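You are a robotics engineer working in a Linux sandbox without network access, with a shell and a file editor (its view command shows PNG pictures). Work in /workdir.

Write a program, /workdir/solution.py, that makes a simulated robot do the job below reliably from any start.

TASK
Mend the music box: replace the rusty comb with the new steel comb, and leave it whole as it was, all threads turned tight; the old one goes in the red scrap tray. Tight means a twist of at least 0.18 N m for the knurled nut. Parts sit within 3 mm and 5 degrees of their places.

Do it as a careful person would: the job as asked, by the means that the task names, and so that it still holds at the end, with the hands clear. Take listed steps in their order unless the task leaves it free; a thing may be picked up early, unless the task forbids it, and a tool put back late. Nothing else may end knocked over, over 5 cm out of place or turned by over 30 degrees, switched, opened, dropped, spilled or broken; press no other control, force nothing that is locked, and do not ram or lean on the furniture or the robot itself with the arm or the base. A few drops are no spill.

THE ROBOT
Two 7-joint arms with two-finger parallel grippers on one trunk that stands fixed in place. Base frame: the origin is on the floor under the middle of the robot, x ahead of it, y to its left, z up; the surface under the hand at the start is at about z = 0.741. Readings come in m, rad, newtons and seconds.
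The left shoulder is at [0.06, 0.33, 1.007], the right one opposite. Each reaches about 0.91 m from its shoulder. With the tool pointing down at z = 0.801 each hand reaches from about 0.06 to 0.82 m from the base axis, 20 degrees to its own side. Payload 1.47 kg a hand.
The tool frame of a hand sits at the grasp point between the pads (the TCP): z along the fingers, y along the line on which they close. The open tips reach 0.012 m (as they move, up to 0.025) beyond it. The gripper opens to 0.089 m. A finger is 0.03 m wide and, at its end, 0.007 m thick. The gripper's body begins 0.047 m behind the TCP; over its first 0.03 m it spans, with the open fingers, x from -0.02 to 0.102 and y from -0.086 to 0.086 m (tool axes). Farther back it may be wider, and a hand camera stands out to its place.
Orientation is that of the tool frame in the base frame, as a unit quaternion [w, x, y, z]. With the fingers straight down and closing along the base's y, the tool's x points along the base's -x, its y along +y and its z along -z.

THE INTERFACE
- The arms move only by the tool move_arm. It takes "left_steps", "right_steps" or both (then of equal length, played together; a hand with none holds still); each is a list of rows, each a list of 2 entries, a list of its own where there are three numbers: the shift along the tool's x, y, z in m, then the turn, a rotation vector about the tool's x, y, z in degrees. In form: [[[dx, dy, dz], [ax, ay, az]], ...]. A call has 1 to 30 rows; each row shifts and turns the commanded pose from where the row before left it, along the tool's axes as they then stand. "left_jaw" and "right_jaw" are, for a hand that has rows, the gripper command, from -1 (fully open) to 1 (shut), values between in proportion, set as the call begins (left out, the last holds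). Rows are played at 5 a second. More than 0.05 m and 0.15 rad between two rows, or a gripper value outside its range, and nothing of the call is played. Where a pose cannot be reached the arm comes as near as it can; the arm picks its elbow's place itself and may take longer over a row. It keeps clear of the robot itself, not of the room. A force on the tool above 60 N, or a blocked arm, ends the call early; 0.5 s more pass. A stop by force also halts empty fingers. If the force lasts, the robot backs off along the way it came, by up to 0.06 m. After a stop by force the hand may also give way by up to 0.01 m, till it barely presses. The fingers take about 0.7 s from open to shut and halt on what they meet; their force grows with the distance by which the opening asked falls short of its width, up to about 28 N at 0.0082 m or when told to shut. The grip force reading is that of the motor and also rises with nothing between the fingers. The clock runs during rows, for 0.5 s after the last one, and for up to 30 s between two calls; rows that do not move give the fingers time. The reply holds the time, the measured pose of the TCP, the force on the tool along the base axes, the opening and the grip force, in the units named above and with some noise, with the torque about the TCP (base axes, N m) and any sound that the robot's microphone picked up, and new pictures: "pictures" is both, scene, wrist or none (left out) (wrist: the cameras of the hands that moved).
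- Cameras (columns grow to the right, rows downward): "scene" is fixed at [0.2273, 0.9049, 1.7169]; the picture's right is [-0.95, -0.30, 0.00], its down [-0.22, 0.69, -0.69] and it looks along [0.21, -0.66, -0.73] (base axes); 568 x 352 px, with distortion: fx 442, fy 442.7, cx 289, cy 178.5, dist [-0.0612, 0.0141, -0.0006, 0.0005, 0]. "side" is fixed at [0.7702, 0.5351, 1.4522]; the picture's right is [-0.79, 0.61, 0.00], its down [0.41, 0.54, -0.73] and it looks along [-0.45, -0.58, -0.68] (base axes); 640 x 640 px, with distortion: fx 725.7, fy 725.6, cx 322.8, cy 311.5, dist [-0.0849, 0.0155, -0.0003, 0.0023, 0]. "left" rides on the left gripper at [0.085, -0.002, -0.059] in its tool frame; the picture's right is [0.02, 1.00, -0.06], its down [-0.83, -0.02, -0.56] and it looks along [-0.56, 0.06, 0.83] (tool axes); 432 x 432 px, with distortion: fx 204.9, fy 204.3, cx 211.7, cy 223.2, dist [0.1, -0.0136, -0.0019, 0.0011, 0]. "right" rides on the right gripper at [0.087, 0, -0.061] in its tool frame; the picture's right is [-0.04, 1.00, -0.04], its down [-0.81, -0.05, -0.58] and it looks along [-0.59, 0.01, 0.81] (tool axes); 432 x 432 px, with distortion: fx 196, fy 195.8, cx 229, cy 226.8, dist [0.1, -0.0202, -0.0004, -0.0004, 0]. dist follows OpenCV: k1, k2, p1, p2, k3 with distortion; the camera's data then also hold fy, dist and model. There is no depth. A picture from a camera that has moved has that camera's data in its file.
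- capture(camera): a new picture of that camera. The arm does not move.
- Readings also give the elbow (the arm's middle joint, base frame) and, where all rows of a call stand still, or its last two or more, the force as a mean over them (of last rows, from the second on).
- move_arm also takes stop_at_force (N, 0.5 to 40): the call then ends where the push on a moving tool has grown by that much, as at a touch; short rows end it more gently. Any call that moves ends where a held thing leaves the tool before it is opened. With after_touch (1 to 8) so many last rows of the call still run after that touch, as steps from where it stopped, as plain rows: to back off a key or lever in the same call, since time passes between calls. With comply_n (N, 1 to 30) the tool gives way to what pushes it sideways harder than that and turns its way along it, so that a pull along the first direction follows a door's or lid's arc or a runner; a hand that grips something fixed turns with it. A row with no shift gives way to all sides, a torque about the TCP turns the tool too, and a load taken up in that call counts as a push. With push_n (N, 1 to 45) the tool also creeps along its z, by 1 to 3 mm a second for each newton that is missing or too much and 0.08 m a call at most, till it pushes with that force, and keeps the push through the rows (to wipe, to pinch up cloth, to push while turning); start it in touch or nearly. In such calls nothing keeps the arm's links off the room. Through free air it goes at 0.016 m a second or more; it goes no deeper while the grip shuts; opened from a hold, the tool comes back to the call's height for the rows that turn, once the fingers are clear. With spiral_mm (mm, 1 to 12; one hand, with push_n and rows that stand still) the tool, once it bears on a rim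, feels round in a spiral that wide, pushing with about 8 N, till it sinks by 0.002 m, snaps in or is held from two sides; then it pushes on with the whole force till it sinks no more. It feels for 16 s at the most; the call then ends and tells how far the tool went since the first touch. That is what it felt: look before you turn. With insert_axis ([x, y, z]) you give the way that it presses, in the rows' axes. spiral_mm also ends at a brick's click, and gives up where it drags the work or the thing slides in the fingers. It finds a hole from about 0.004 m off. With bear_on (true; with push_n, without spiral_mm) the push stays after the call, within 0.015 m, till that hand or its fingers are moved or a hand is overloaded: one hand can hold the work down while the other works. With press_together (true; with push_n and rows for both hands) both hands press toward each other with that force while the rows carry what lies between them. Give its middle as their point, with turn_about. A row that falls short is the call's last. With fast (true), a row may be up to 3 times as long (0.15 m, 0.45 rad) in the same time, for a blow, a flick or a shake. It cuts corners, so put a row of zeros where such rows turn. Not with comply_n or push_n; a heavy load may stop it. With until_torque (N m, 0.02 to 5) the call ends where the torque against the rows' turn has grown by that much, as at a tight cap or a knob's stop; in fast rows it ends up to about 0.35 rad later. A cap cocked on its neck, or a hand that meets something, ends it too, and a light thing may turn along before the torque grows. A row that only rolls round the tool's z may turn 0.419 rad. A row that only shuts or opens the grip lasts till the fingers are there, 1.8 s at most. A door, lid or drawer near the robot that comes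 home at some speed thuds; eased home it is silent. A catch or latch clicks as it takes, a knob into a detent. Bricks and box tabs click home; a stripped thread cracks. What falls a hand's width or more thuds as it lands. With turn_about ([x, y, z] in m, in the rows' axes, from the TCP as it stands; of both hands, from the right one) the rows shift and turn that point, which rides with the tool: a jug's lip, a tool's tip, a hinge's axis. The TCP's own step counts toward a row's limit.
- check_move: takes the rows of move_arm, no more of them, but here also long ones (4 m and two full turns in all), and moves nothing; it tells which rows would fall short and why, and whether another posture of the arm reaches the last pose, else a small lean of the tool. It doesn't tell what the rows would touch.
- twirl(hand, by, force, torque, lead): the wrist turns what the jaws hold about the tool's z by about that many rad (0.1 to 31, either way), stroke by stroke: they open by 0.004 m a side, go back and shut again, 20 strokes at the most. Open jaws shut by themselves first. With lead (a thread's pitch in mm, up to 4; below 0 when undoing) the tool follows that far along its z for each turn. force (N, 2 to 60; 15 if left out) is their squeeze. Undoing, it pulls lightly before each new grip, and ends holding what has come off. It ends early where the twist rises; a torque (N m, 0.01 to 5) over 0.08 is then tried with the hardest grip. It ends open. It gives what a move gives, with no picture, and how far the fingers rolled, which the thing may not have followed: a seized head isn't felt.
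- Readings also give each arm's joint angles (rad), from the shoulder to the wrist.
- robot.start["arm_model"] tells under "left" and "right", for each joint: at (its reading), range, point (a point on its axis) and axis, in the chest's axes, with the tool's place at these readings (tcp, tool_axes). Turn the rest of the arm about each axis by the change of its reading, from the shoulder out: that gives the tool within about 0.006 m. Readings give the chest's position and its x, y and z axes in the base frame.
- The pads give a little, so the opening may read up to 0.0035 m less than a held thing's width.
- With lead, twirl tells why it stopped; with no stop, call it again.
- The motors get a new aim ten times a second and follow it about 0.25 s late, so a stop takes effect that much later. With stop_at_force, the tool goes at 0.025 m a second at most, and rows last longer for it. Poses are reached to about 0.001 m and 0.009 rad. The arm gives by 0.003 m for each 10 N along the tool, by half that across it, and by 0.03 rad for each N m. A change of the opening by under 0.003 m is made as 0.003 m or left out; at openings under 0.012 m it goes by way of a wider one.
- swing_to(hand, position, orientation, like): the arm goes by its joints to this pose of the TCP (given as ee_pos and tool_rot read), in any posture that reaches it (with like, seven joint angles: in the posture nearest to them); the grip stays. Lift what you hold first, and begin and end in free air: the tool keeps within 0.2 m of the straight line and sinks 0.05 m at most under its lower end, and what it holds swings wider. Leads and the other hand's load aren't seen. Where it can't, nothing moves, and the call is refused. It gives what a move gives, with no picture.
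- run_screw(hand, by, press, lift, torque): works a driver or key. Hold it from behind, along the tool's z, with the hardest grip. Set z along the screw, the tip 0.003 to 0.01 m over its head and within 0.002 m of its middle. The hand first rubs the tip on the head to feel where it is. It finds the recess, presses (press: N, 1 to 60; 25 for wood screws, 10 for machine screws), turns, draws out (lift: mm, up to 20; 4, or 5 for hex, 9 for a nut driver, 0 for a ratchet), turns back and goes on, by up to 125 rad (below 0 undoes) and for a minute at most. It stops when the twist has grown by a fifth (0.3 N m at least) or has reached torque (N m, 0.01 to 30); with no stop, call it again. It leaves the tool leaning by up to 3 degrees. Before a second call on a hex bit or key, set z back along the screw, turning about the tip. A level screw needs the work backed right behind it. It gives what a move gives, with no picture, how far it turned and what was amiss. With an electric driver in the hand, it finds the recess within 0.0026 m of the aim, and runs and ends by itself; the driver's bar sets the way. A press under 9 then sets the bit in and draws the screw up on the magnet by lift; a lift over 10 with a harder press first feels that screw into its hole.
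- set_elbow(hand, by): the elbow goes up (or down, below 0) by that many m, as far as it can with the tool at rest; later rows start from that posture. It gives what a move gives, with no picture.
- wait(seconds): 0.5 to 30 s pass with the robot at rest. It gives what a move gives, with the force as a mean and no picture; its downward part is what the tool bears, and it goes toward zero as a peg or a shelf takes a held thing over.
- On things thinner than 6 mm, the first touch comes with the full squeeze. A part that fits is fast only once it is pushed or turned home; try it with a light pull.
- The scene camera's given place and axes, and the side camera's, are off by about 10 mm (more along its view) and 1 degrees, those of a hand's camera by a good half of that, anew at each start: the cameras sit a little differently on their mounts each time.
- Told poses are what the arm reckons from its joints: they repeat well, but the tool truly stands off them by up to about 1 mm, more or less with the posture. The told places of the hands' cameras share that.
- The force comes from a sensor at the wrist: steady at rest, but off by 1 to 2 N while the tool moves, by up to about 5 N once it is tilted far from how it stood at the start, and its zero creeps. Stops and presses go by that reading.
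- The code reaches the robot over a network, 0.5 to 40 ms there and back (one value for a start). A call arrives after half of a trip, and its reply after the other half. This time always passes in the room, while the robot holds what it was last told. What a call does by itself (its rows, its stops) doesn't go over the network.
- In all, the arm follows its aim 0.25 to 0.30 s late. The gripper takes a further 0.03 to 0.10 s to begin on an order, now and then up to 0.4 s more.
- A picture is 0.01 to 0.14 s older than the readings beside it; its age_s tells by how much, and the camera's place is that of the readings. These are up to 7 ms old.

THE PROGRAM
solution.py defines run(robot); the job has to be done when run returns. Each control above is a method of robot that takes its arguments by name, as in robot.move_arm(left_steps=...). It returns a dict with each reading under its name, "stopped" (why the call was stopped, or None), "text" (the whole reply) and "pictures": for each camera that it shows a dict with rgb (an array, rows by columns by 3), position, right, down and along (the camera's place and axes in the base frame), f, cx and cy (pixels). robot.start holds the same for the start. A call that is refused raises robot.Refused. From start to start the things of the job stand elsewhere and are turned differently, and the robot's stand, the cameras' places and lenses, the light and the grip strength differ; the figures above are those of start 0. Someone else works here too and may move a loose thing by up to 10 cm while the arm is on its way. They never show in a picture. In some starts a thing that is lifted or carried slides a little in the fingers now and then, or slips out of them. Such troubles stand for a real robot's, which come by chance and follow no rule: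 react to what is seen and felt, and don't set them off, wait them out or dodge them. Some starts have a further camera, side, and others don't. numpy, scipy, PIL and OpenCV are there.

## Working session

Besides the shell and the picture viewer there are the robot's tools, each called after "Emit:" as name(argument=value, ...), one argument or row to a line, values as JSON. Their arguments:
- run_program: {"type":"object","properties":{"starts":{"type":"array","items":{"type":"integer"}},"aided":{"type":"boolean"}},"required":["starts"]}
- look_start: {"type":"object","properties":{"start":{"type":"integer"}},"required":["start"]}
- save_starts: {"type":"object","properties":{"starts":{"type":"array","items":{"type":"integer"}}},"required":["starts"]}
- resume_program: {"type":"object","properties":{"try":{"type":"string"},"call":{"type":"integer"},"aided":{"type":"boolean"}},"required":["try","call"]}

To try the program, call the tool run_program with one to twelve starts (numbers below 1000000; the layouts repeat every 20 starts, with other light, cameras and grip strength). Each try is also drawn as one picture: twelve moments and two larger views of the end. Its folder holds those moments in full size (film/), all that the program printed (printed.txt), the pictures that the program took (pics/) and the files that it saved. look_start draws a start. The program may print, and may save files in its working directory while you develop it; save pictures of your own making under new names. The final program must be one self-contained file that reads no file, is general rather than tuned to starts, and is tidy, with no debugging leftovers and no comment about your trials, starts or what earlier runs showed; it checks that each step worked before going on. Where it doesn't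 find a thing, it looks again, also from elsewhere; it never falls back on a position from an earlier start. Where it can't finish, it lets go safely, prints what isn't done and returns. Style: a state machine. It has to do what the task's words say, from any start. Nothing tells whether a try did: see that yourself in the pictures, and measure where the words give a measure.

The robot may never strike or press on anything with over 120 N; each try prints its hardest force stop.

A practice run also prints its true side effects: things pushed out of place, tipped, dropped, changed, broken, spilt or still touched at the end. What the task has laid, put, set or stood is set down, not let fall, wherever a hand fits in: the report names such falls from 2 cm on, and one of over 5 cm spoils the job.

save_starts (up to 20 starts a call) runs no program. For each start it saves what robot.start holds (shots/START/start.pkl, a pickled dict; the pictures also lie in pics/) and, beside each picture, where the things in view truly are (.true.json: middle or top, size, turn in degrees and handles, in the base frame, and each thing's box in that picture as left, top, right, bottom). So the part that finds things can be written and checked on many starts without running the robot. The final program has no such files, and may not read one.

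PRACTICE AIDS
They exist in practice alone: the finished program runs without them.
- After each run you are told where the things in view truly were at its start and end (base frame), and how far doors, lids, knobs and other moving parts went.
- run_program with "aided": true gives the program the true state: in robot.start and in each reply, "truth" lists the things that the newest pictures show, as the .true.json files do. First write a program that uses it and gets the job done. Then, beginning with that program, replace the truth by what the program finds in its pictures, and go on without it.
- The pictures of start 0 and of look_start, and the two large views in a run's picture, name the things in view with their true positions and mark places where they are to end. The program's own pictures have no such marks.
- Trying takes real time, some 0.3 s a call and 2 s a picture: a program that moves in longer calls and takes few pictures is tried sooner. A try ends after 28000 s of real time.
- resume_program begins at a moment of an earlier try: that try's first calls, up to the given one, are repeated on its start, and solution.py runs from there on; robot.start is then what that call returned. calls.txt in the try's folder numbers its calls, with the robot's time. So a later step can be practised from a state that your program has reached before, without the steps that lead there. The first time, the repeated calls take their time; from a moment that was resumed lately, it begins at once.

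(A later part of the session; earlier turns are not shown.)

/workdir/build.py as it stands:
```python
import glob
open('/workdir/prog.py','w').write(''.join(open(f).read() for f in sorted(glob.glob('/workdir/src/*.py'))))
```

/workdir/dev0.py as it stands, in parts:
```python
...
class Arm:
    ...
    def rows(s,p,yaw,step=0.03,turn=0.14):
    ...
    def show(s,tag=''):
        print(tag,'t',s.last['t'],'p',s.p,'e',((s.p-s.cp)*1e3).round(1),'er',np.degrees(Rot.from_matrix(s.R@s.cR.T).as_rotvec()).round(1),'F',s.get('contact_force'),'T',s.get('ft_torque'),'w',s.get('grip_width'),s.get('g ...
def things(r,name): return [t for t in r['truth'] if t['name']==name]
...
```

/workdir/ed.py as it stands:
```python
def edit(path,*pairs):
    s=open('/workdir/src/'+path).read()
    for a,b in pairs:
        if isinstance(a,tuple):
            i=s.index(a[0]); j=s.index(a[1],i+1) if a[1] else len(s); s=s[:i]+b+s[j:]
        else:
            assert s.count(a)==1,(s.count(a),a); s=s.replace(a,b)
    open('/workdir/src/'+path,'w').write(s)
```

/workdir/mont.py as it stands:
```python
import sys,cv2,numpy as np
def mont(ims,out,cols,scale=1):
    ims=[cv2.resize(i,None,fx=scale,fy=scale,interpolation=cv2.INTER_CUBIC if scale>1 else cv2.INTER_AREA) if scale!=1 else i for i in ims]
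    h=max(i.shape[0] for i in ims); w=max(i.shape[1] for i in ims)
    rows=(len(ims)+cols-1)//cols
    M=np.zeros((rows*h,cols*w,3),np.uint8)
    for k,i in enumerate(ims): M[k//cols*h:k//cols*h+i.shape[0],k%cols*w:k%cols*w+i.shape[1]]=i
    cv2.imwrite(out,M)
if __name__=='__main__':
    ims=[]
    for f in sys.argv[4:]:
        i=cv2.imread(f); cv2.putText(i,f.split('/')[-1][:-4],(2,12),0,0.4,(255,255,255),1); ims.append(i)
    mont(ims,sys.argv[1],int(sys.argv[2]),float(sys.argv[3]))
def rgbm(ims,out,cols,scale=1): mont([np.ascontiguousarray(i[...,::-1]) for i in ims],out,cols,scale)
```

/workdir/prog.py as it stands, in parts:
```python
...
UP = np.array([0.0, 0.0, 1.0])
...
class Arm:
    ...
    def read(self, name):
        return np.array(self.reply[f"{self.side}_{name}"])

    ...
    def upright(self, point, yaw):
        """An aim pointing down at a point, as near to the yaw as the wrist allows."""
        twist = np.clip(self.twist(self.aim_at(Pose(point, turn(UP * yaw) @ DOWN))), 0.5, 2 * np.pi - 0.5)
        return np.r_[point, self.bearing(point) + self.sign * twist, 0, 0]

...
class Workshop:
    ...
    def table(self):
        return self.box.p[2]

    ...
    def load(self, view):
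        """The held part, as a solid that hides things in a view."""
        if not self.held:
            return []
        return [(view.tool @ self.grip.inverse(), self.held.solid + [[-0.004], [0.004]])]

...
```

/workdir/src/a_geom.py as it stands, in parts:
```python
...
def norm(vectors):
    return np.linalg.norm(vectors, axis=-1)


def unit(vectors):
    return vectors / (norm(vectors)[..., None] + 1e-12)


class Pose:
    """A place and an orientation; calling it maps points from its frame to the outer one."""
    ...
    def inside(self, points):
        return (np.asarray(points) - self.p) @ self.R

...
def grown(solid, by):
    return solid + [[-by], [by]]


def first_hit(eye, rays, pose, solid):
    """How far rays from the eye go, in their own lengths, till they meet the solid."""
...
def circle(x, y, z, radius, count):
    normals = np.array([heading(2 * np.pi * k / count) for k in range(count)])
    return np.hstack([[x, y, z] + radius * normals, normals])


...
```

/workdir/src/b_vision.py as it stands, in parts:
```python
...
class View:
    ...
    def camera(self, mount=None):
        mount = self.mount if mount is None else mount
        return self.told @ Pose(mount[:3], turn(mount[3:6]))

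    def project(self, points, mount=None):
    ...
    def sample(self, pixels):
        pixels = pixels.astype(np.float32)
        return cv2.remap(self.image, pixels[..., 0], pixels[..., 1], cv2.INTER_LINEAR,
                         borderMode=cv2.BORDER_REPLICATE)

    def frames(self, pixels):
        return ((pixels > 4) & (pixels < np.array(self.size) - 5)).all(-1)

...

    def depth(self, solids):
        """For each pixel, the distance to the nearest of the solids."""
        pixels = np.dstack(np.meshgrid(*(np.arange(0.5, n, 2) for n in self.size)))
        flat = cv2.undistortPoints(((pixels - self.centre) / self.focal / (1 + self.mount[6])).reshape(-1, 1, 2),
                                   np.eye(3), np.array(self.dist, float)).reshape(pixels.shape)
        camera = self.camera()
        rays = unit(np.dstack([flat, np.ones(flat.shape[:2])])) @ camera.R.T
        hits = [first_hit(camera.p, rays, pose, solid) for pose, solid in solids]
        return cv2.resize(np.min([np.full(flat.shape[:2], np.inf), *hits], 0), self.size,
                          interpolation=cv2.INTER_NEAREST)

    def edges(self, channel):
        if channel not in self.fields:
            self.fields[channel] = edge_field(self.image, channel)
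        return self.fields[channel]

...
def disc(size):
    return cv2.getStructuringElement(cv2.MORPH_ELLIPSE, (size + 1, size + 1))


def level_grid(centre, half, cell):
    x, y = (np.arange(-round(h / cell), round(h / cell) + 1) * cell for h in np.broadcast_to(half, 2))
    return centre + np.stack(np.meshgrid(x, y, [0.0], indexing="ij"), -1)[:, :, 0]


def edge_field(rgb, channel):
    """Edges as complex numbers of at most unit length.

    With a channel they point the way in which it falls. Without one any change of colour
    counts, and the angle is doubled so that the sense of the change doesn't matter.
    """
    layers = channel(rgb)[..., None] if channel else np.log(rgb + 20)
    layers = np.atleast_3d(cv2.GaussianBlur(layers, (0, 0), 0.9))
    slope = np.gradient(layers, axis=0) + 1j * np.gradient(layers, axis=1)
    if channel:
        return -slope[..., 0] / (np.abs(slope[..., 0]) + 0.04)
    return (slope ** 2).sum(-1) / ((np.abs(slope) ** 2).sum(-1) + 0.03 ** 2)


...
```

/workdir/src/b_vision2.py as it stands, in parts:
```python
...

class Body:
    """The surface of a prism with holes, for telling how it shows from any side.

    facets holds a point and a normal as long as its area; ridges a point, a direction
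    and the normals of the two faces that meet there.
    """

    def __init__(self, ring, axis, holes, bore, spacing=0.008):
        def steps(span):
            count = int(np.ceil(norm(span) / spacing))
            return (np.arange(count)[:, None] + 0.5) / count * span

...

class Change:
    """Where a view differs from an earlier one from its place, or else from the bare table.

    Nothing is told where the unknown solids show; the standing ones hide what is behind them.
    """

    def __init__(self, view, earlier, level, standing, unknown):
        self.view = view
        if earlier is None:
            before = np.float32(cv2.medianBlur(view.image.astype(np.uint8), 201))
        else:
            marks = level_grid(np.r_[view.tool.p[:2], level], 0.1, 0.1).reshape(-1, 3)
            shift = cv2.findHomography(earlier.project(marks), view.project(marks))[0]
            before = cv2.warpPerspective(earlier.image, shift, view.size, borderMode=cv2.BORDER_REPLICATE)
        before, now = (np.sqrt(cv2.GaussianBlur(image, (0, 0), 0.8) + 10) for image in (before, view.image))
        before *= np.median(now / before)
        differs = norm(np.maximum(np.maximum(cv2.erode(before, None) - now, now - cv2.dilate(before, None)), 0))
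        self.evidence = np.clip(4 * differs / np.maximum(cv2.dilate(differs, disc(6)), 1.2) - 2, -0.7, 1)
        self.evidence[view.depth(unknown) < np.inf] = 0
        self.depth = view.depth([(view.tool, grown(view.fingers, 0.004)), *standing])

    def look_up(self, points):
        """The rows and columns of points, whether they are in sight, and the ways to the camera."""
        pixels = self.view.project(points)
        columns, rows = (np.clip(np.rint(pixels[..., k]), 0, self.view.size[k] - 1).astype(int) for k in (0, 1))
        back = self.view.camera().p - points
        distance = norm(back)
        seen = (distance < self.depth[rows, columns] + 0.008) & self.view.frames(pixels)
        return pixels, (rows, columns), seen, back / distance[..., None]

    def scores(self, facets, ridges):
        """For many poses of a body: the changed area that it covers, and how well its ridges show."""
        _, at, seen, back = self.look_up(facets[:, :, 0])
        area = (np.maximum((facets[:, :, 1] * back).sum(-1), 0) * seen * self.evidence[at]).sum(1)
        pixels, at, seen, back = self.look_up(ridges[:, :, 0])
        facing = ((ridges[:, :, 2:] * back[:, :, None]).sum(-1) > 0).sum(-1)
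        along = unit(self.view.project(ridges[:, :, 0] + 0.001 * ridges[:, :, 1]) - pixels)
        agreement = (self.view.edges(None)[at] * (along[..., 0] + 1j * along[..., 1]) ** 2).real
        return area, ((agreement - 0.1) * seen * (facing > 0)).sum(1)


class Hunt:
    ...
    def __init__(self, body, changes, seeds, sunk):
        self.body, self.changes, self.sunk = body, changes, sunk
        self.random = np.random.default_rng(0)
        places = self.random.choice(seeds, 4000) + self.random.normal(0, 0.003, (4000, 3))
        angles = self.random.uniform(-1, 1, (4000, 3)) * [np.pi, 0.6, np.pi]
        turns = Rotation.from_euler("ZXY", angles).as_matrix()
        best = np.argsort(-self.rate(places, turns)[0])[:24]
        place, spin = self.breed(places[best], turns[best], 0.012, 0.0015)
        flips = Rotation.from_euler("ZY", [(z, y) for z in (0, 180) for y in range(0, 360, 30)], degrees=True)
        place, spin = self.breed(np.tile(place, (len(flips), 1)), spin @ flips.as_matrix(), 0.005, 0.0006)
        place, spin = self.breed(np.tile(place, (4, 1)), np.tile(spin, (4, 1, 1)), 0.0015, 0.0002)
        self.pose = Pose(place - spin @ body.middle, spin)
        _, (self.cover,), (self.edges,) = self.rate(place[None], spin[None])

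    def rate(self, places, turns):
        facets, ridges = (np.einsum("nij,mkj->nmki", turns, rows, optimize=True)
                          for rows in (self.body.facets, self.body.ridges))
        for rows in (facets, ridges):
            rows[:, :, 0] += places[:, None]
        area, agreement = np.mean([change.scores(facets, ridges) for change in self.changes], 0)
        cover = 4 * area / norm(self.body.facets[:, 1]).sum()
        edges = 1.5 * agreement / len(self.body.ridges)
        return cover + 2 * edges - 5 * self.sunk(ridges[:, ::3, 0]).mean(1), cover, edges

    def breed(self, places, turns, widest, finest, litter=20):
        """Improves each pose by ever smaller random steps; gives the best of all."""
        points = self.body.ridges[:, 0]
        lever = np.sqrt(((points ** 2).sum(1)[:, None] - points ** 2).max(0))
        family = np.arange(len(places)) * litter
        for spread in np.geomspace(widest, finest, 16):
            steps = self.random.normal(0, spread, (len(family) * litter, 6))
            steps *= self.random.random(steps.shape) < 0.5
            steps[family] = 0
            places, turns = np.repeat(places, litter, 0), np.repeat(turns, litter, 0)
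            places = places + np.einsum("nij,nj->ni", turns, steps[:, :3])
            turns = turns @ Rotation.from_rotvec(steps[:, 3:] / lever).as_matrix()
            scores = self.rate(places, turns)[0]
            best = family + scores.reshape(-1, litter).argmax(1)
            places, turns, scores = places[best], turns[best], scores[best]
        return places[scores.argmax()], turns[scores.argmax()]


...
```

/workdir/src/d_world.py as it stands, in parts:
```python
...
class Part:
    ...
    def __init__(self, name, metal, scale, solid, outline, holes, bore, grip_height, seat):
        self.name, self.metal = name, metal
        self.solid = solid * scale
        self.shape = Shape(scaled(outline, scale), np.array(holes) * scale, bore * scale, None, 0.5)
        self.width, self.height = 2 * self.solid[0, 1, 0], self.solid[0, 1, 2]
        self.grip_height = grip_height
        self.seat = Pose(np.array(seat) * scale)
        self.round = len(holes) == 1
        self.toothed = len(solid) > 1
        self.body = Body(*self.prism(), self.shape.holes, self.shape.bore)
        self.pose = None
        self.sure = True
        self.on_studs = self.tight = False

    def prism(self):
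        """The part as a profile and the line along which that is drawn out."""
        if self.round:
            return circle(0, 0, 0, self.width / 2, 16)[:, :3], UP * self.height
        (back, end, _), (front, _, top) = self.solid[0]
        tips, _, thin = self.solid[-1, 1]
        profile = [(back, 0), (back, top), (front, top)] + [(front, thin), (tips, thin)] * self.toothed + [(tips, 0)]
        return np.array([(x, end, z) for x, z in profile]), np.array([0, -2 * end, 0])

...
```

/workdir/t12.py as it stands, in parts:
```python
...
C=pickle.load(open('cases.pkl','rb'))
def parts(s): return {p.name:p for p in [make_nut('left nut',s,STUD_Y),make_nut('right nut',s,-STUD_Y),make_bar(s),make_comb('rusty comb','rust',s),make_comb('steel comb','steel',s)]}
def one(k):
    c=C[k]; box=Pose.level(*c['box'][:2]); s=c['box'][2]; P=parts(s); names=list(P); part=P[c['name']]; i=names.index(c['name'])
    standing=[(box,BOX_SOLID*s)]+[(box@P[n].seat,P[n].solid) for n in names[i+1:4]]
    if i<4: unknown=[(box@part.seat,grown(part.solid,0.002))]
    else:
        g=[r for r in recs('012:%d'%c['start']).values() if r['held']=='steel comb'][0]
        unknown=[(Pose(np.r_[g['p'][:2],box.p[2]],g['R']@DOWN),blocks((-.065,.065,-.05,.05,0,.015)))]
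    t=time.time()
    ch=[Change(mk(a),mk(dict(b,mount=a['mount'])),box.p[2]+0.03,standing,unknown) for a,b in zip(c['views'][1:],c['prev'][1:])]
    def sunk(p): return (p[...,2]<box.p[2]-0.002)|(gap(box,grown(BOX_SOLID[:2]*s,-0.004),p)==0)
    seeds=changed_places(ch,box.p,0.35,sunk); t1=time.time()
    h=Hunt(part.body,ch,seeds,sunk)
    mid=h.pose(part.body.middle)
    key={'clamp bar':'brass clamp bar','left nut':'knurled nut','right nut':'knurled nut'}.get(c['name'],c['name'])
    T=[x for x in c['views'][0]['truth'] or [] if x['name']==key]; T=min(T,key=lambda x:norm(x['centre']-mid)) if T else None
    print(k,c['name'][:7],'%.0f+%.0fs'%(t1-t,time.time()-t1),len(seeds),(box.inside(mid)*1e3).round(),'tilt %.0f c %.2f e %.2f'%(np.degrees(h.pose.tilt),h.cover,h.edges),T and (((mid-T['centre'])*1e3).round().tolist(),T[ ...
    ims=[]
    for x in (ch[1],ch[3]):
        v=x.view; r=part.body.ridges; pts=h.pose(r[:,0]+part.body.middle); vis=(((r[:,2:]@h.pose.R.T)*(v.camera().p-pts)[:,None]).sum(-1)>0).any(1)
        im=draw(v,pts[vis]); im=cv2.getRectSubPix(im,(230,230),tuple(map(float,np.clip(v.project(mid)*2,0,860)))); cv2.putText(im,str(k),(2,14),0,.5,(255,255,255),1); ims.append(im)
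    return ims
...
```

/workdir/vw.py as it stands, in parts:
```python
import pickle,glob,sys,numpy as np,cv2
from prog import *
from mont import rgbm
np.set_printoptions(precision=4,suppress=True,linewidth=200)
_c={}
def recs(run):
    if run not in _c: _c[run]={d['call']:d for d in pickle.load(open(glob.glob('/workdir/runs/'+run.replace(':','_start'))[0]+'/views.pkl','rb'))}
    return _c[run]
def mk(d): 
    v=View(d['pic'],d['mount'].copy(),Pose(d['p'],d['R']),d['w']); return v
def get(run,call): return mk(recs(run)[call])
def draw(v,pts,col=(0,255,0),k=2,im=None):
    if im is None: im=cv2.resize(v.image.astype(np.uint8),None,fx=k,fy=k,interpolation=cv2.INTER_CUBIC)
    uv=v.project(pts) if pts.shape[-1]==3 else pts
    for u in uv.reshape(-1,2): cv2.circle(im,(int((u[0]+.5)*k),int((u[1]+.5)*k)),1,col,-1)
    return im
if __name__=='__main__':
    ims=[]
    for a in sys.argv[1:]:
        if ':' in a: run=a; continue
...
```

View /workdir/v/a.png

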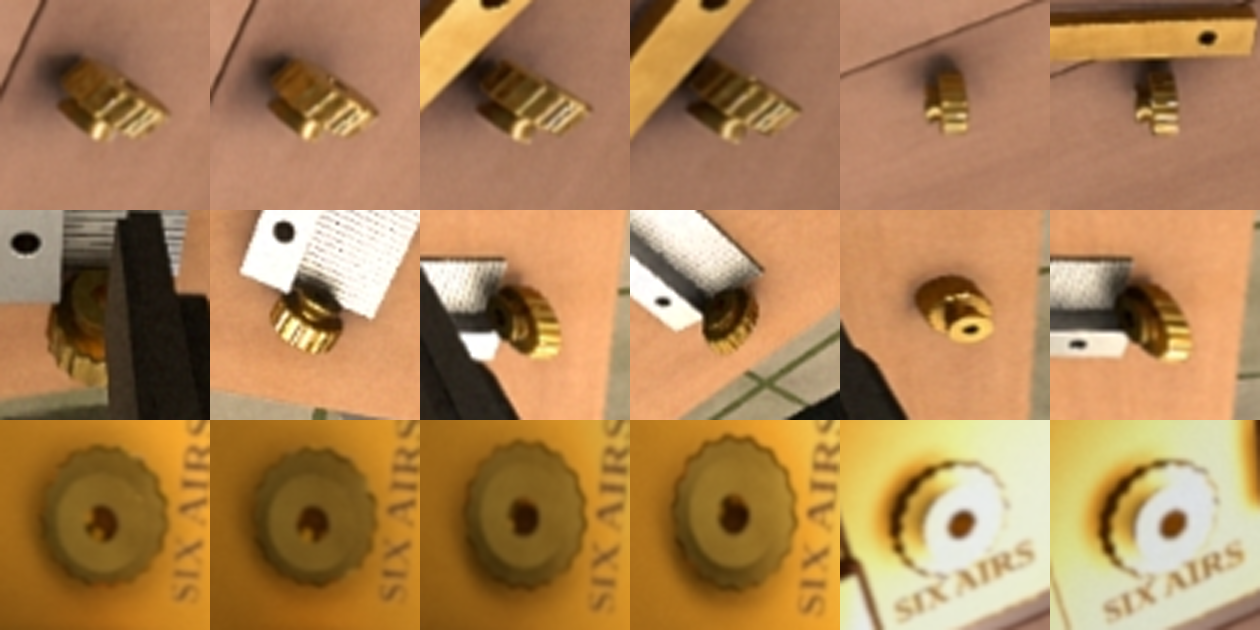

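```bash
cd /workdir
python3 - <<'E'
from ed import edit
edit('b_vision2.py',(("class Body","class Change"),'''def steps(span, spacing=0.008):
    count = int(np.ceil(norm(span) / spacing))
    return (np.arange(count)[:, None] + 0.5) / count * span


class Body:
    """The surface of prisms with holes, for telling how it shows from any side.

    facets holds a point and a normal as long as its area; ridges a point, a direction
    and the normals of the two faces that meet there. The points count from the middle.
    """

    def __init__(self, prisms, holes, bore):
        self.facets, self.ridges = [], []
        for number, (ring, axis) in enumerate(prisms):
            self.add_prism(ring, axis, ends=(1,) if number else (0, 1))
        for x, y, top in holes:
            for z, outward in ((0, -UP), (top, UP)):
                self.ridges += [(row[:3], np.cross(UP, row[3:]), outward, outward) for row in circle(x, y, z, bore, 10)]
        self.facets, self.ridges = np.array(self.facets), np.array(self.ridges)
        self.middle = (self.ridges[:, 0].min(0) + self.ridges[:, 0].max(0)) / 2
        self.facets[:, 0] -= self.middle
        self.ridges[:, 0] -= self.middle

    def add_prism(self, ring, axis, ends):
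        sides = np.roll(ring, -1, 0) - ring
        normals, along, hub = unit(np.cross(sides, axis)), unit(axis), ring.mean(0)
        for start, side, normal, last in zip(ring, sides, normals, np.roll(normals, 1, 0)):
            points = (start + steps(side)[:, None] + steps(axis)).reshape(-1, 3)
            self.facets += [(point, normal * norm(side) * norm(axis) / len(points)) for point in points]
            self.ridges += [(point, along, normal, last) for point in start + steps(axis)]
            area = np.cross(start - hub, side) @ along / 2
            for end in ends:
                outward = along if end else -along
                self.ridges += [(point, unit(side), normal, outward) for point in start + end * axis + steps(side)]
                self.facets += [(end * axis + hub + share * (start + side / 2 - hub), outward * area / 2)
                                for share in (0.5, 0.87)]


def laid_flat(turns):
    """The nearest orientations in which one of a thing's axes is upright."""
    up = turns[..., 2, :]
    axis = np.sign(up) * (np.abs(up) == np.abs(up).max(-1, keepdims=True))
    swing = np.cross(axis, up)
    return turns @ Rotation.from_rotvec(unit(swing) * np.arcsin(norm(swing))[..., None]).as_matrix()


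'''),
(("        angles = self.random","        self.pose = Pose(place"),'''        angles = self.random.uniform(-1, 1, (4000, 3)) * [np.pi, 0.6, np.pi]
        turns = Rotation.from_euler("ZXY", angles).as_matrix()
        turns[::2] = laid_flat(turns[::2])
        best = np.argsort(-self.rate(places, turns, 0)[0])[:32]
        place, spin = self.breed(places[best], turns[best], 0.012, 0.0015)
        flips = Rotation.from_euler("ZY", [(z, y) for z in (0, 180) for y in range(0, 360, 45)], degrees=True)
        turns = spin @ flips.as_matrix()
        place, spin = self.breed(np.tile(place, (32, 1)), np.r_[turns, laid_flat(turns)], 0.005, 0.0005)
        place, spin = self.breed(np.tile(place, (4, 1)), np.tile(spin, (4, 1, 1)), 0.0015, 0.0002)
'''),
("    def rate(self, places, turns):","    def rate(self, places, turns, liking_for_flat=0.2):"),
("        return cover + 2 * edges - 5","        flat = np.abs(turns[:, 2]).max(1) > 0.9999\n        return cover + 2.5 * edges + liking_for_flat * flat - 5"),
("agreement - 0.1)","agreement - 0.2)"),
("""            steps = self.random.normal(0, spread, (len(family) * litter, 6))
            steps *= self.random.random(steps.shape) < 0.5
            steps[family] = 0
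""","""            moves = self.random.normal(0, spread, (len(family) * litter, 6))
            moves *= self.random.random(moves.shape) < 0.4
            moves[family] = 0
"""),("steps[:, :3]","moves[:, :3]"),("steps[:, 3:]","moves[:, 3:]"))
edit('d_world.py',("Body(*self.prism(),","Body(self.prisms(),"),
(("    def prism(self)","        (back, end"),'''    def prisms(self):
        """The part as profiles, each with the line along which it is drawn out."""
        if self.round:
            wheel, collar = (circle(0, 0, self.height / 2, share * self.width, 16)[:, :3] for share in (0.49, 0.31))
            return [(wheel, UP * self.height / 2), (collar[::-1], -UP * self.height / 2)]
'''),("        return np.array([(x, end, z) for x, z in profile]), np.array([0, -2 * end, 0])","        return [(np.array([(x, end, z) for x, z in profile]), np.array([0, -2 * end, 0]))]"))
E
python3 build.py; OMP_NUM_THREADS=1 python3 t12.py | sort -n; python3 - <<'E'
import pickle,sys
sys.path.insert(0,'/workdir')
from mont import *
d=pickle.load(open('/workdir/v/ims.pkl','rb'))
rgbm([i for k in (0,1,11,16,26,27,28,33,38,40,42,43) for i in d[k]],'/workdir/v/a.png',6,1)
E
```

```text
0 left nu 1+6s 12 [ 2. 95. 45.] tilt 179 c 0.21 e 0.20 ([-0.0, -0.0, 1.0], 180)
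1 right n 1+6s 25 [-81. -71.  11.] tilt 180 c 0.59 e 0.19 None
2 clamp b 1+6s 75 [-64. 145.   4.] tilt 1 c 0.81 e 0.61 None
3 rusty c 1+10s 152 [  19. -163.   37.] tilt 1 c 0.26 e 0.19 None
4 steel c 1+10s 754 [-135.   22.    7.] tilt 179 c 1.12 e 0.51 None
5 left nu 1+5s 14 [-81.  37.   7.] tilt 180 c 0.74 e 0.36 None
6 right n 1+5s 11 [-97.  20.   6.] tilt 179 c 0.74 e 0.35 ([0.0, 0.0, -2.0], 180)
7 clamp b 1+5s 61 [-128.  -15.    3.] tilt 180 c 0.82 e 0.56 None
8 rusty c 1+9s 135 [ -64. -152.   10.] tilt 1 c 0.47 e 0.20 None
9 steel c 1+8s 348 [ 17. 153.  24.] tilt 166 c 0.54 e 0.34 None
10 left nu 1+6s 7 [ 0. 34. 76.] tilt 90 c 0.00 e 0.08 ([-2.0, 71.0, -12.0], 0)
11 right n 1+6s 28 [ 29. -28.  58.] tilt 179 c 0.57 e 0.01 None
12 clamp b 1+6s 91 [-26. 205.   3.] tilt 0 c 0.50 e 0.42 None
13 rusty c 1+10s 60 [  14. -196.    7.] tilt 0 c 0.23 e 0.08 None
14 steel c 1+10s 496 [-148.    3.    7.] tilt 1 c 0.94 e 0.64 None
15 left nu 1+6s 12 [-61. -35.   8.] tilt 180 c 0.70 e 0.17 None
16 right n 1+6s 15 [-12. -78.  45.] tilt 179 c 0.28 e 0.23 None
17 clamp b 1+6s 11 [-251.  233.   91.] tilt 89 c -0.02 e 0.04 None
18 rusty c 1+10s 1067 [-100.   -3.    5.] tilt 179 c 1.20 e 0.49 ([-0.0, -1.0, -2.0], 180)
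19 steel c 1+10s 549 [-101.   61.    6.] tilt 179 c 1.04 e 0.71 ([-2.0, -2.0, -6.0], 14)
20 left nu 1+6s 22 [  5. 170.  12.] tilt 1 c 0.31 e 0.10 ([6.0, -3.0, 4.0], 0)
21 right n 1+6s 18 [-150.  -50.    9.] tilt 180 c 0.53 e 0.21 ([-1.0, -1.0, -0.0], 180)
22 clamp b 1+6s 73 [ -64. -138.    3.] tilt 0 c 0.62 e 0.38 None
23 rusty c 1+10s 210 [ 17. -65.  63.] tilt 90 c 0.21 e 0.44 None
24 steel c 1+10s 43 [204.  39.  29.] tilt 90 c 0.04 e 0.10 None
25 left nu 1+6s 8 [32. 16. 43.] tilt 1 c 0.09 e 0.02 ([36.0, 49.0, -44.0], 0)
26 right n 1+6s 13 [ -1. -12.  85.] tilt 1 c 0.22 e 0.11 ([-0.0, 1.0, -2.0], 0)
27 left nu 1+6s 7 [-19.  89.  44.] tilt 0 c 0.30 e 0.19 ([2.0, -0.0, -2.0], 0)
28 right n 1+6s 43 [-147.   19.    8.] tilt 179 c 0.74 e 0.12 ([6.0, -4.0, -5.0], 90)
29 clamp b 1+6s 149 [-95.  27.   3.] tilt 0 c 1.16 e 0.69 ([-0.0, -0.0, -1.0], 0)
30 rusty c 1+10s 262 [-52. -17.  26.] tilt 51 c 0.34 e 0.52 ([2.0, 1.0, 0.0], 55)
31 steel c 1+10s 564 [-82. -22.   6.] tilt 1 c 0.76 e 0.36 ([-22.0, -40.0, -17.0], 36)
32 left nu 1+6s 11 [-137.   75.    9.] tilt 179 c 0.63 e 0.20 ([-0.0, -1.0, 2.0], 180)
33 right n 1+6s 9 [  4. -79.  43.] tilt 180 c 0.59 e 0.19 ([0.0, -0.0, -0.0], 180)
34 clamp b 1+6s 81 [-128.   51.    3.] tilt 180 c 1.03 e 0.70 ([-0.0, 0.0, -1.0], 0)
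35 rusty c 1+10s 156 [  45. -130.   28.] tilt 180 c 0.38 e 0.06 ([40.0, 10.0, 2.0], 21)
36 steel c 1+10s 444 [16. 63. 61.] tilt 90 c 0.47 e 0.51 ([0.0, -0.0, 1.0], 90)
37 left nu 1+6s 9 [  1. 168.   8.] tilt 180 c 0.37 e 0.19 None
38 right n 1+6s 12 [ 25. -87.  45.] tilt 180 c 0.43 e 0.31 None
39 clamp b 1+5s 127 [-113.  -38.    4.] tilt 180 c 1.09 e 0.61 None
40 rusty c 1+10s 63 [ 32. -28.  55.] tilt 122 c 0.18 e 0.48 None
41 steel c 1+10s 542 [-97.  66.   6.] tilt 180 c 0.93 e 0.66 None
42 left nu 1+6s 52 [-208.  192.   12.] tilt 90 c 0.51 e 0.10 ([3.0, -2.0, -1.0], 90)
43 right n 1+6s 14 [18. 80. 48.] tilt 179 c 0.49 e 0.22 ([-0.0, -2.0, 2.0], 180)
44 clamp b 1+6s 136 [-115.    9.    8.] tilt 90 c 0.75 e 0.50 ([-1.0, 2.0, -1.0], 90)
45 rusty c 1+11s 117 [ 36. -27.  54.] tilt 21 c 0.22 e 0.41 ([-0.0, -1.0, -1.0], 23)
46 steel c 1+10s 564 [-41. 170.   5.] tilt 0 c 0.71 e 0.55 None
```

View /workdir/v/a.png

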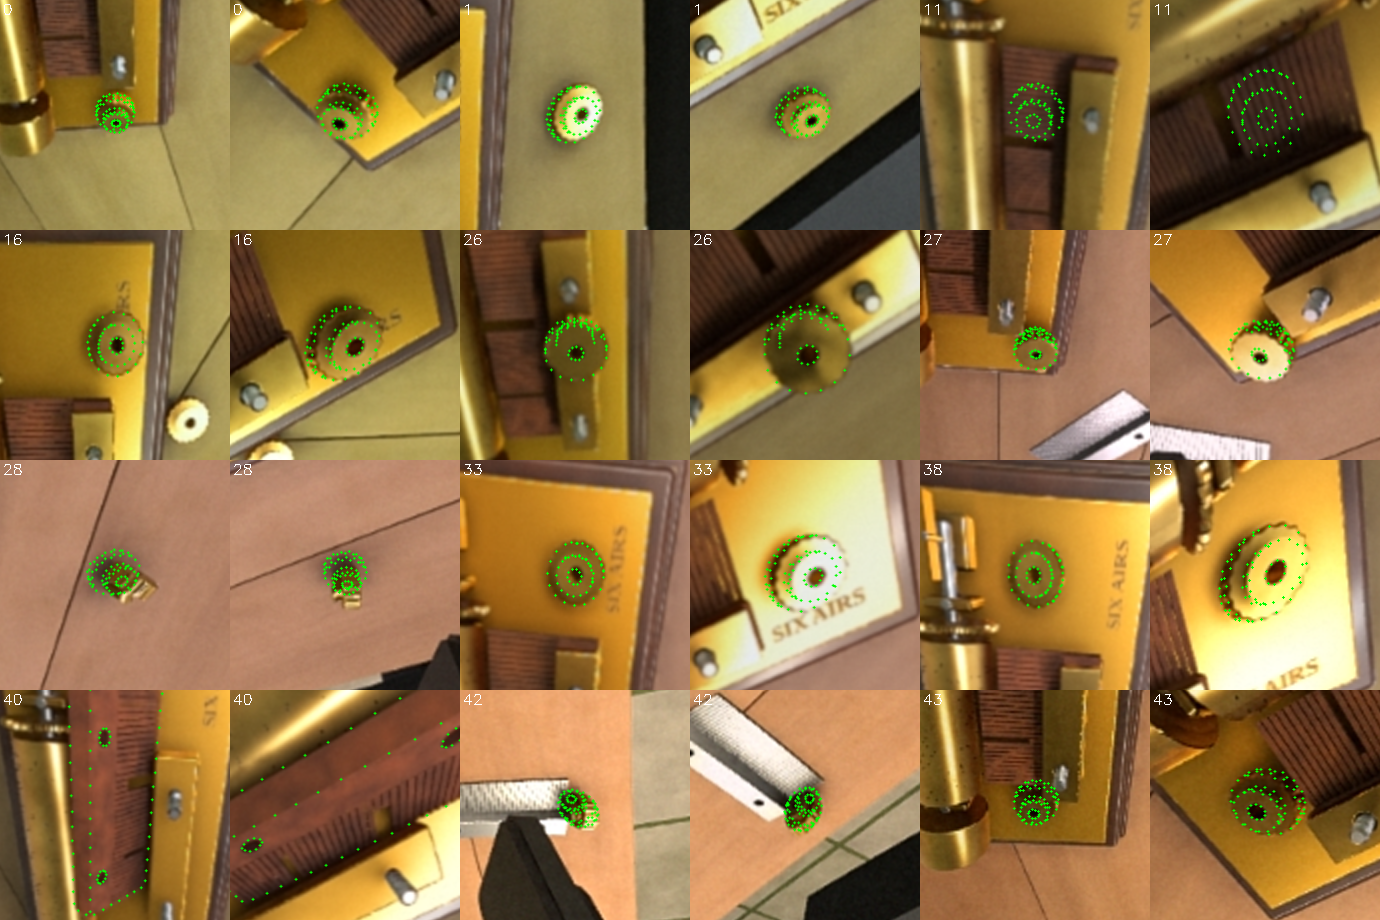

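```bash
cd /workdir && python3 - <<'E'
from ed import edit
edit('b_vision.py',(("    def depth(self","    def edges(self"),""))
edit('b_vision2.py',(("class Change",None),'''class Change:
    """Where a view differs from an earlier one from its place, or else from the bare table.

    Its maps are those of an ideal pinhole camera. They tell nothing where the unknown
    solids show; the standing solids hide what is behind them.
    """

    FOCAL = 220

    def __init__(self, view, earlier, level, standing, unknown):
        self.camera = camera = view.camera()
        rays = level_grid(UP, 1.0, 1 / self.FOCAL) @ camera.R.T
        points = camera.p + rays * (level - camera.p[2]) / np.minimum(rays[..., 2:], -0.01)
        now = view.sample(view.project(points))
        before = earlier.sample(earlier.project(points)) if earlier else cv2.medianBlur(now.astype(np.uint8), 201)
        self.edges = edge_field(now, None).astype(np.complex64)
        before, now = (np.sqrt(cv2.GaussianBlur(np.float32(image), (0, 0), 0.8) + 10) for image in (before, now))
        before *= np.median(now / before)
        differs = norm(np.maximum(np.maximum(cv2.erode(before, None) - now, now - cv2.dilate(before, None)), 0))
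        self.evidence = np.clip(4 * differs / np.maximum(cv2.dilate(differs, disc(6)), 1.2) - 2, -0.7, 1)
        for pose, solid in unknown:
            self.evidence[first_hit(camera.p, rays, pose, solid) < np.inf] = 0
        self.depth = np.where(view.frames(view.project(points)), np.float32(np.inf), 0)
        self.depth[[0, -1]] = self.depth[:, [0, -1]] = 0
        for pose, solid in [(view.tool, grown(view.fingers, 0.004)), *standing]:
            self.depth[:] = np.minimum(self.depth, first_hit(camera.p, rays, pose, solid) + 0.008)

    def look_up(self, x, y, z):
        """The cells of the maps for points in the camera's frame, and whether these are in sight."""
        row, column = (np.clip(k / z * self.FOCAL + self.FOCAL + 0.5, 0, 2 * self.FOCAL).astype(int) for k in (x, y))
        cells = row * len(self.depth) + column
        return cells, (z > 0) & (z < self.depth.take(cells))

    def scores(self, body, places, turns):
        """For many poses of a body: the changed area that it covers, and how well its ridges show."""
        eyes = np.einsum("nij,ni->nj", turns, self.camera.p - places).astype(np.float32)
        places = np.float32(self.camera.inside(places).T[..., None])
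        turns = np.float32((self.camera.R.T @ turns).transpose(1, 0, 2))

        def facing(rows, k):
            return eyes @ rows[:, k].T - (rows[:, 0] * rows[:, k]).sum(1)

        cells, seen = self.look_up(*(turns @ body.facets[:, 0].T + places))
        area = (np.maximum(facing(body.facets, 1), 0) * seen * self.evidence.take(cells)).sum(1) / norm(eyes)
        (x, y, z), (dx, dy, dz) = turns @ body.ridges[:, 0].T + places, turns @ body.ridges[:, 1].T
        cells, seen = self.look_up(x, y, z)
        seen &= np.maximum(facing(body.ridges, 2), facing(body.ridges, 3)) > 0
        dx, dy, edges = dx - dz * x / z, dy - dz * y / z, self.edges.take(cells)
        agreement = ((dy * dy - dx * dx) * edges.real - 2 * dx * dy * edges.imag) / (dx * dx + dy * dy + 0.05)
        return area, ((agreement - 0.15) * seen).sum(1)


class Hunt:
    """The pose of a body that best explains the changes, bred from random poses round the seeds.

    sunk tells which points lie inside other things. cover and edges say how well the
    body's silhouette and its ridges are borne out.
    """

    FLIPS = Rotation.from_euler("ZY", [(z, y) for z in (0, 180) for y in range(0, 360, 45)], degrees=True).as_matrix()

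    def __init__(self, body, changes, seeds, sunk):
        self.body, self.changes, self.sunk = body, changes, sunk
        self.random = np.random.default_rng(0)
        places = self.random.choice(seeds, 5000) + self.random.normal(0, 0.003, (5000, 3))
        turns = Rotation.from_euler("ZXY", self.random.uniform(-1, 1, (5000, 3)) * [np.pi, 0.6, np.pi]).as_matrix()
        best = np.argsort(-self.rate(places, turns)[0])[:200]
        places, turns, _ = self.breed(places[best], turns[best], 0.015, 0.001)
        for _ in range(2):
            flipped = np.tile(turns[0] @ self.FLIPS, (2, 1, 1))
            places = np.tile(places[0], (len(flipped), 1))
            flat = self.breed(places, laid_flat(flipped), 0.006, 0.0004, level=True)
            places, turns, scores = self.breed(places, flipped, 0.006, 0.0004)
            if flat[2][0] > scores[0] - 0.1:
                places, turns, _ = flat
        self.pose = Pose(places[0] - turns[0] @ body.middle, turns[0])
        _, (self.cover,), (self.edges,) = self.rate(places[:1], turns[:1])

    def rate(self, places, turns):
        area, agreement = np.mean([change.scores(self.body, places, turns) for change in self.changes], 0)
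        cover = 4 * area / norm(self.body.facets[:, 1]).sum()
        edges = 1.5 * agreement / len(self.body.ridges)
        points = self.body.ridges[::7, 0] @ turns.transpose(0, 2, 1) + places[:, None]
        return cover + 3 * edges - 5 * self.sunk(points).mean(1), cover, edges

    def breed(self, places, turns, widest, finest, level=False, litter=20):
        """Improves poses by ever smaller random moves and drops the worst; gives the best first."""
        points = self.body.ridges[:, 0]
        lever = np.sqrt(((points ** 2).sum(1)[:, None] - points ** 2).max(0))
        for spread in np.geomspace(widest, finest, 24):
            family = np.arange(len(places)) * litter
            places, turns = np.repeat(places, litter, 0), np.repeat(turns, litter, 0)
            shifts, swings = self.random.normal(0, spread, (2, *places.shape)) * self.random.integers(2, size=(2, *places.shape))
            shifts[family] = swings[family] = 0
            places = places + np.einsum("nij,nj->ni", turns, shifts)
            turns = turns @ Rotation.from_rotvec(swings / lever * (turns[:, 2] if level else 1)).as_matrix()
            scores = self.rate(places, turns)[0]
            best = family + scores.reshape(-1, litter).argmax(1)
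            best = best[np.argsort(-scores[best])[:max(int(0.9 * len(best)), 4)]]
            places, turns, scores = places[best], turns[best], scores[best]
        return places, turns, scores


def changed_places(changes, centre, half, sunk):
    """The points in space at which most views have changed."""
    points = (level_grid(centre, half, 0.005)[:, :, None] + np.arange(0.005, 0.12, 0.01)[:, None] * UP).reshape(-1, 3)
    votes = 0
    for change in changes:
        cells, seen = change.look_up(*change.camera.inside(points).T)
        votes = votes + seen * cv2.blur(change.evidence, (5, 5)).take(cells)
    votes = np.where(sunk(points), -np.inf, votes)
    return points[votes >= votes.max() - 0.4 * abs(votes.max())]
'''),("np.array(self.facets), np.array(self.ridges)","np.float32(self.facets), np.float32(self.ridges)"))
E
python3 build.py; OMP_NUM_THREADS=1 python3 t12.py | sort -n
```

```text
0 left nu 2+1s 15 [ 2. 94. 46.] tilt 180 c 0.25 e 0.20 ([-0.0, -1.0, 2.0], 180)
1 right n 2+1s 51 [-82. -71.   9.] tilt 180 c 0.57 e 0.24 None
2 clamp b 2+1s 130 [-64. 145.   4.] tilt 180 c 0.82 e 0.62 None
3 rusty c 2+2s 230 [  19. -159.   25.] tilt 21 c 0.33 e 0.33 None
4 steel c 2+2s 1009 [-136.   23.    9.] tilt 11 c 1.17 e 0.54 None
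5 left nu 2+1s 19 [-81.  38.   7.] tilt 180 c 0.76 e 0.39 None
6 right n 2+1s 19 [-96.  19.   7.] tilt 180 c 0.73 e 0.37 ([1.0, -0.0, -1.0], 180)
7 clamp b 2+1s 93 [-128.  -15.    3.] tilt 0 c 0.79 e 0.56 None
8 rusty c 2+1s 217 [ -66. -156.    4.] tilt 0 c 0.50 e 0.25 None
9 steel c 2+1s 535 [ 17. 154.  22.] tilt 19 c 0.62 e 0.51 None
10 left nu 2+1s 8 [-2. 45. 74.] tilt 158 c -0.01 e 0.14 ([-5.0, 82.0, -14.0], 0)
11 right n 2+1s 37 [ 32. -23.  59.] tilt 161 c 0.49 e 0.10 None
12 clamp b 2+1s 146 [-26. 205.   3.] tilt 180 c 0.49 e 0.41 None
13 rusty c 2+2s 123 [   7. -200.    6.] tilt 0 c 0.29 e 0.18 None
14 steel c 2+2s 717 [-149.    3.    5.] tilt 0 c 0.98 e 0.64 None
15 left nu 2+1s 19 [-61. -35.   6.] tilt 180 c 0.72 e 0.19 None
16 right n 2+1s 23 [-12. -78.  46.] tilt 180 c 0.39 e 0.22 None
17 clamp b 2+1s 30 [-342.  156.   82.] tilt 90 c -0.03 e 0.11 None
18 rusty c 2+2s 1434 [-100.   -3.    4.] tilt 180 c 1.24 e 0.49 ([-0.0, -1.0, -2.0], 180)
19 steel c 2+2s 862 [-101.   61.    6.] tilt 180 c 1.07 e 0.71 ([-2.0, -2.0, -6.0], 14)
20 left nu 2+1s 38 [  9. 174.  13.] tilt 126 c 0.43 e 0.17 ([4.0, 1.0, 5.0], 0)
21 right n 2+1s 33 [-149.  -51.   10.] tilt 180 c 0.54 e 0.23 ([0.0, 0.0, 1.0], 180)
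22 clamp b 2+1s 128 [ -65. -137.    4.] tilt 0 c 0.64 e 0.38 None
23 rusty c 2+2s 267 [ 17. -65.  64.] tilt 90 c 0.21 e 0.41 None
24 steel c 2+2s 49 [202.  51.  38.] tilt 39 c -0.00 e 0.21 None
25 left nu 2+1s 9 [ 2. 30. 79.] tilt 90 c 0.02 e 0.11 ([6.0, 65.0, -8.0], 0)
26 right n 2+1s 22 [ -1. -12.  84.] tilt 0 c 0.21 e 0.14 ([-0.0, 1.0, -3.0], 0)
27 left nu 2+1s 12 [-19.  89.  45.] tilt 0 c 0.29 e 0.19 ([1.0, -0.0, -1.0], 0)
28 right n 2+1s 86 [-145.   18.    8.] tilt 180 c 0.74 e 0.15 ([8.0, -5.0, -5.0], 90)
29 clamp b 2+1s 222 [-94.  27.   3.] tilt 0 c 1.16 e 0.68 ([-0.0, 0.0, -1.0], 0)
30 rusty c 2+2s 415 [-52. -18.  26.] tilt 55 c 0.31 e 0.55 ([1.0, -0.0, 1.0], 55)
31 steel c 2+2s 966 [-63.  19.  22.] tilt 36 c 0.68 e 0.66 ([1.0, -1.0, -1.0], 36)
32 left nu 2+1s 16 [-137.   75.    9.] tilt 180 c 0.61 e 0.22 ([-0.0, -1.0, 1.0], 180)
33 right n 2+1s 16 [  3. -79.  44.] tilt 180 c 0.51 e 0.22 ([-0.0, -0.0, 1.0], 180)
34 clamp b 2+1s 154 [-127.   51.    4.] tilt 180 c 1.01 e 0.70 ([-0.0, -0.0, -1.0], 0)
35 rusty c 2+1s 303 [  14. -159.   24.] tilt 22 c 0.46 e 0.38 ([-0.0, -1.0, -1.0], 21)
36 steel c 2+1s 516 [16. 64. 60.] tilt 90 c 0.46 e 0.49 ([1.0, 0.0, -0.0], 90)
37 left nu 2+1s 20 [  1. 169.   8.] tilt 180 c 0.45 e 0.21 None
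38 right n 2+1s 25 [ 24. -87.  46.] tilt 180 c 0.46 e 0.29 None
39 clamp b 2+1s 195 [-113.  -38.    5.] tilt 180 c 1.06 e 0.61 None
40 rusty c 2+2s 88 [ 32. -28.  56.] tilt 122 c 0.19 e 0.47 None
41 steel c 2+2s 918 [-95.  65.  13.] tilt 14 c 0.94 e 0.71 None
42 left nu 2+1s 71 [-208.  192.   12.] tilt 90 c 0.52 e 0.12 ([3.0, -2.0, -1.0], 90)
43 right n 2+1s 21 [18. 80. 48.] tilt 180 c 0.54 e 0.21 ([-0.0, -2.0, 2.0], 180)
44 clamp b 2+1s 363 [-113.    9.   10.] tilt 82 c 0.91 e 0.49 ([1.0, 1.0, 0.0], 90)
45 rusty c 2+2s 141 [ 36. -27.  54.] tilt 20 c 0.22 e 0.42 ([-0.0, -1.0, -0.0], 23)
46 steel c 2+2s 709 [-41. 169.   6.] tilt 0 c 0.73 e 0.55 Nonemultiprocessing.pool.RemoteTraceback: 
"""
Traceback (most recent call last):
  File "/workdir/t12.py", line 23, in one
    v=x.view; r=part.body.ridges; pts=h.pose(r[:,0]+part.body.middle); vis=(((r[:,2:]@h.pose.R.T)*(v.camera().p-pts)[:,None]).sum(-1)>0).any(1)
      ^^^^^^
AttributeError: 'Change' object has no attribute 'view'
"""

The above exception was the direct cause of the following exception:

Traceback (most recent call last):
  File "/workdir/t12.py", line 29, in <module>
    with Pool(2) as p: R=p.map(one,ks,1)
                         ~~~~~^^^^^^^^^^
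AttributeError: 'Change' object has no attribute 'view'
```

```bash
cd /workdir && python3 - <<'E'
from ed import edit
edit('b_vision.py',("def edge_field(rgb, channel):","def edge_field(rgb, channel, thinning=0):"),
("    counts, and the angle is doubled so that the sense of the change doesn't matter.\n","    counts, and the angle is doubled so that the sense of the change doesn't matter; these\n    fade beside a stronger edge within thinning pixels.\n"),
("((np.abs(slope) ** 2).sum(-1) + 0.03 ** 2)","(cv2.dilate((np.abs(slope) ** 2).sum(-1), disc(2 * thinning)) + 0.03 ** 2)"))
edit('b_vision2.py',("edge_field(now, None)","edge_field(now, None, THIN)"),("cover + 3 * edges","cover + EW * edges"),("scores[0] - 0.1:","scores[0] - FB:"),("(agreement - 0.15)","(agreement - OFF)"),("def steps(","import os; THIN,EW,FB,OFF=eval(os.environ.get('PP','1,3,.1,.15'))\ndef steps("))
s=open('t12.py').read()
s=s.replace("for x in (ch[1],ch[3]):\n        v=x.view;","for x in (2,4):\n        v=mk(c['views'][x]);")
s=s.replace("    print(k,c['name'][:7]","""    want=WANT.get(k); tl=np.degrees(h.pose.tilt)
    if 'bar' in c['name']: tl=min(tl,180-tl)
    if os.environ.get('Q'):
        print('%d:%s%.2f'%(k,'none/' if want is None else '' if abs(tl-want)<6 else 'BAD%.0f/'%tl,h.edges),end=' ',flush=True)
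    else: print(k,c['name'][:7]""").replace("def parts(s)","""import os
WANT=dict(enumerate([180,180,0,21,180,180,180,0,0,20,None,None,0,0,0,180,180,None,180,14,0,180,0,90,None,None,0,0,90,0,55,36,180,180,0,21,90,180,180,0,122,0,90,180,90,23,0]))
def parts(s)""")
open('t12.py','w').write(s)
E
python3 build.py; export Q=1 OMP_NUM_THREADS=1; for p in 1,5,.15,.1 2,6,.15,.08 1,10,.3,.1 0,8,.25,.15; do echo; echo $p; PP=$p python3 t12.py; done
```

```text
1,5,.15,.1
0:0.17 1:0.19 2:0.52 3:0.24 4:0.44 5:0.34 6:0.30 7:0.48 8:0.22 9:0.47 10:none/0.13 11:none/0.05 12:0.35 13:0.15 14:0.54 15:0.13 16:0.18 17:none/0.11 18:0.42 19:0.59 20:BAD130/0.12 21:0.19 22:0.33 23:0.32 24:none/0.14 25:none/0.08 26:0.13 27:0.15 28:BAD180/0.12 29:0.60 30:0.48 31:0.52 32:0.18 33:0.17 34:0.61 35:0.33 36:0.34 37:0.16 38:0.21 39:0.53 40:0.39 41:BAD14/0.61 42:0.09 43:0.18 44:0.43 45:0.37 46:0.48 
2,6,.15,.08
1:0.17 0:0.15 2:0.46 3:0.25 5:0.30 4:0.43 6:0.28 7:0.44 8:0.21 9:0.42 10:none/0.07 11:none/0.05 12:0.32 13:0.14 14:0.53 15:0.12 16:0.16 17:none/0.11 18:0.38 19:0.54 20:0.15 21:0.17 22:0.31 23:0.29 24:none/0.12 25:none/0.10 26:0.12 27:0.13 28:BAD180/0.08 29:0.53 30:0.40 31:0.39 32:0.17 33:0.16 34:0.57 35:0.29 36:0.29 37:0.14 38:0.19 39:0.47 40:0.36 41:BAD14/0.58 42:0.07 43:0.15 44:0.40 45:0.34 46:0.44 
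1,10,.3,.1
1:0.19 0:0.17 2:0.52 3:0.26 4:0.45 5:0.34 6:0.30 7:0.48 8:0.21 9:0.46 10:none/0.10 11:none/0.11 12:0.35 13:BAD74/0.31 14:0.55 15:0.13 16:0.18 17:none/0.11 18:0.42 19:0.58 20:0.16 21:0.19 22:0.34 23:0.32 24:none/0.15 25:none/0.08 26:0.13 27:0.15 28:BAD180/0.12 29:0.60 30:0.47 31:0.51 32:0.19 33:0.17 34:0.61 35:0.33 36:0.34 37:0.16 38:0.21 39:0.53 40:0.40 41:BAD13/0.60 42:0.09 43:0.18 44:0.42 45:0.36 46:0.47 
0,8,.25,.15
1:0.24 0:0.21 2:0.62 3:0.33 4:BAD10/0.54 5:BAD160/0.44 6:0.37 7:0.56 9:0.51 8:BAD75/0.41 11:none/0.14 10:none/0.14 12:0.41 13:BAD83/0.34 14:0.64 15:0.20 16:0.23 17:none/0.12 19:BAD180/0.71 18:0.49 20:BAD141/0.22 21:0.24 22:0.39 23:0.41 24:none/0.20 25:none/0.11 26:BAD13/0.19 27:0.20 28:BAD124/0.18 29:0.69 30:0.56 31:0.66 32:0.22 33:0.22 34:0.70 35:0.38 36:0.48 37:0.21 38:0.29 39:0.61 40:0.47 41:BAD15/0.72 42:0.13 43:0.21 44:BAD61/0.56 45:0.43 46:0.55 
```

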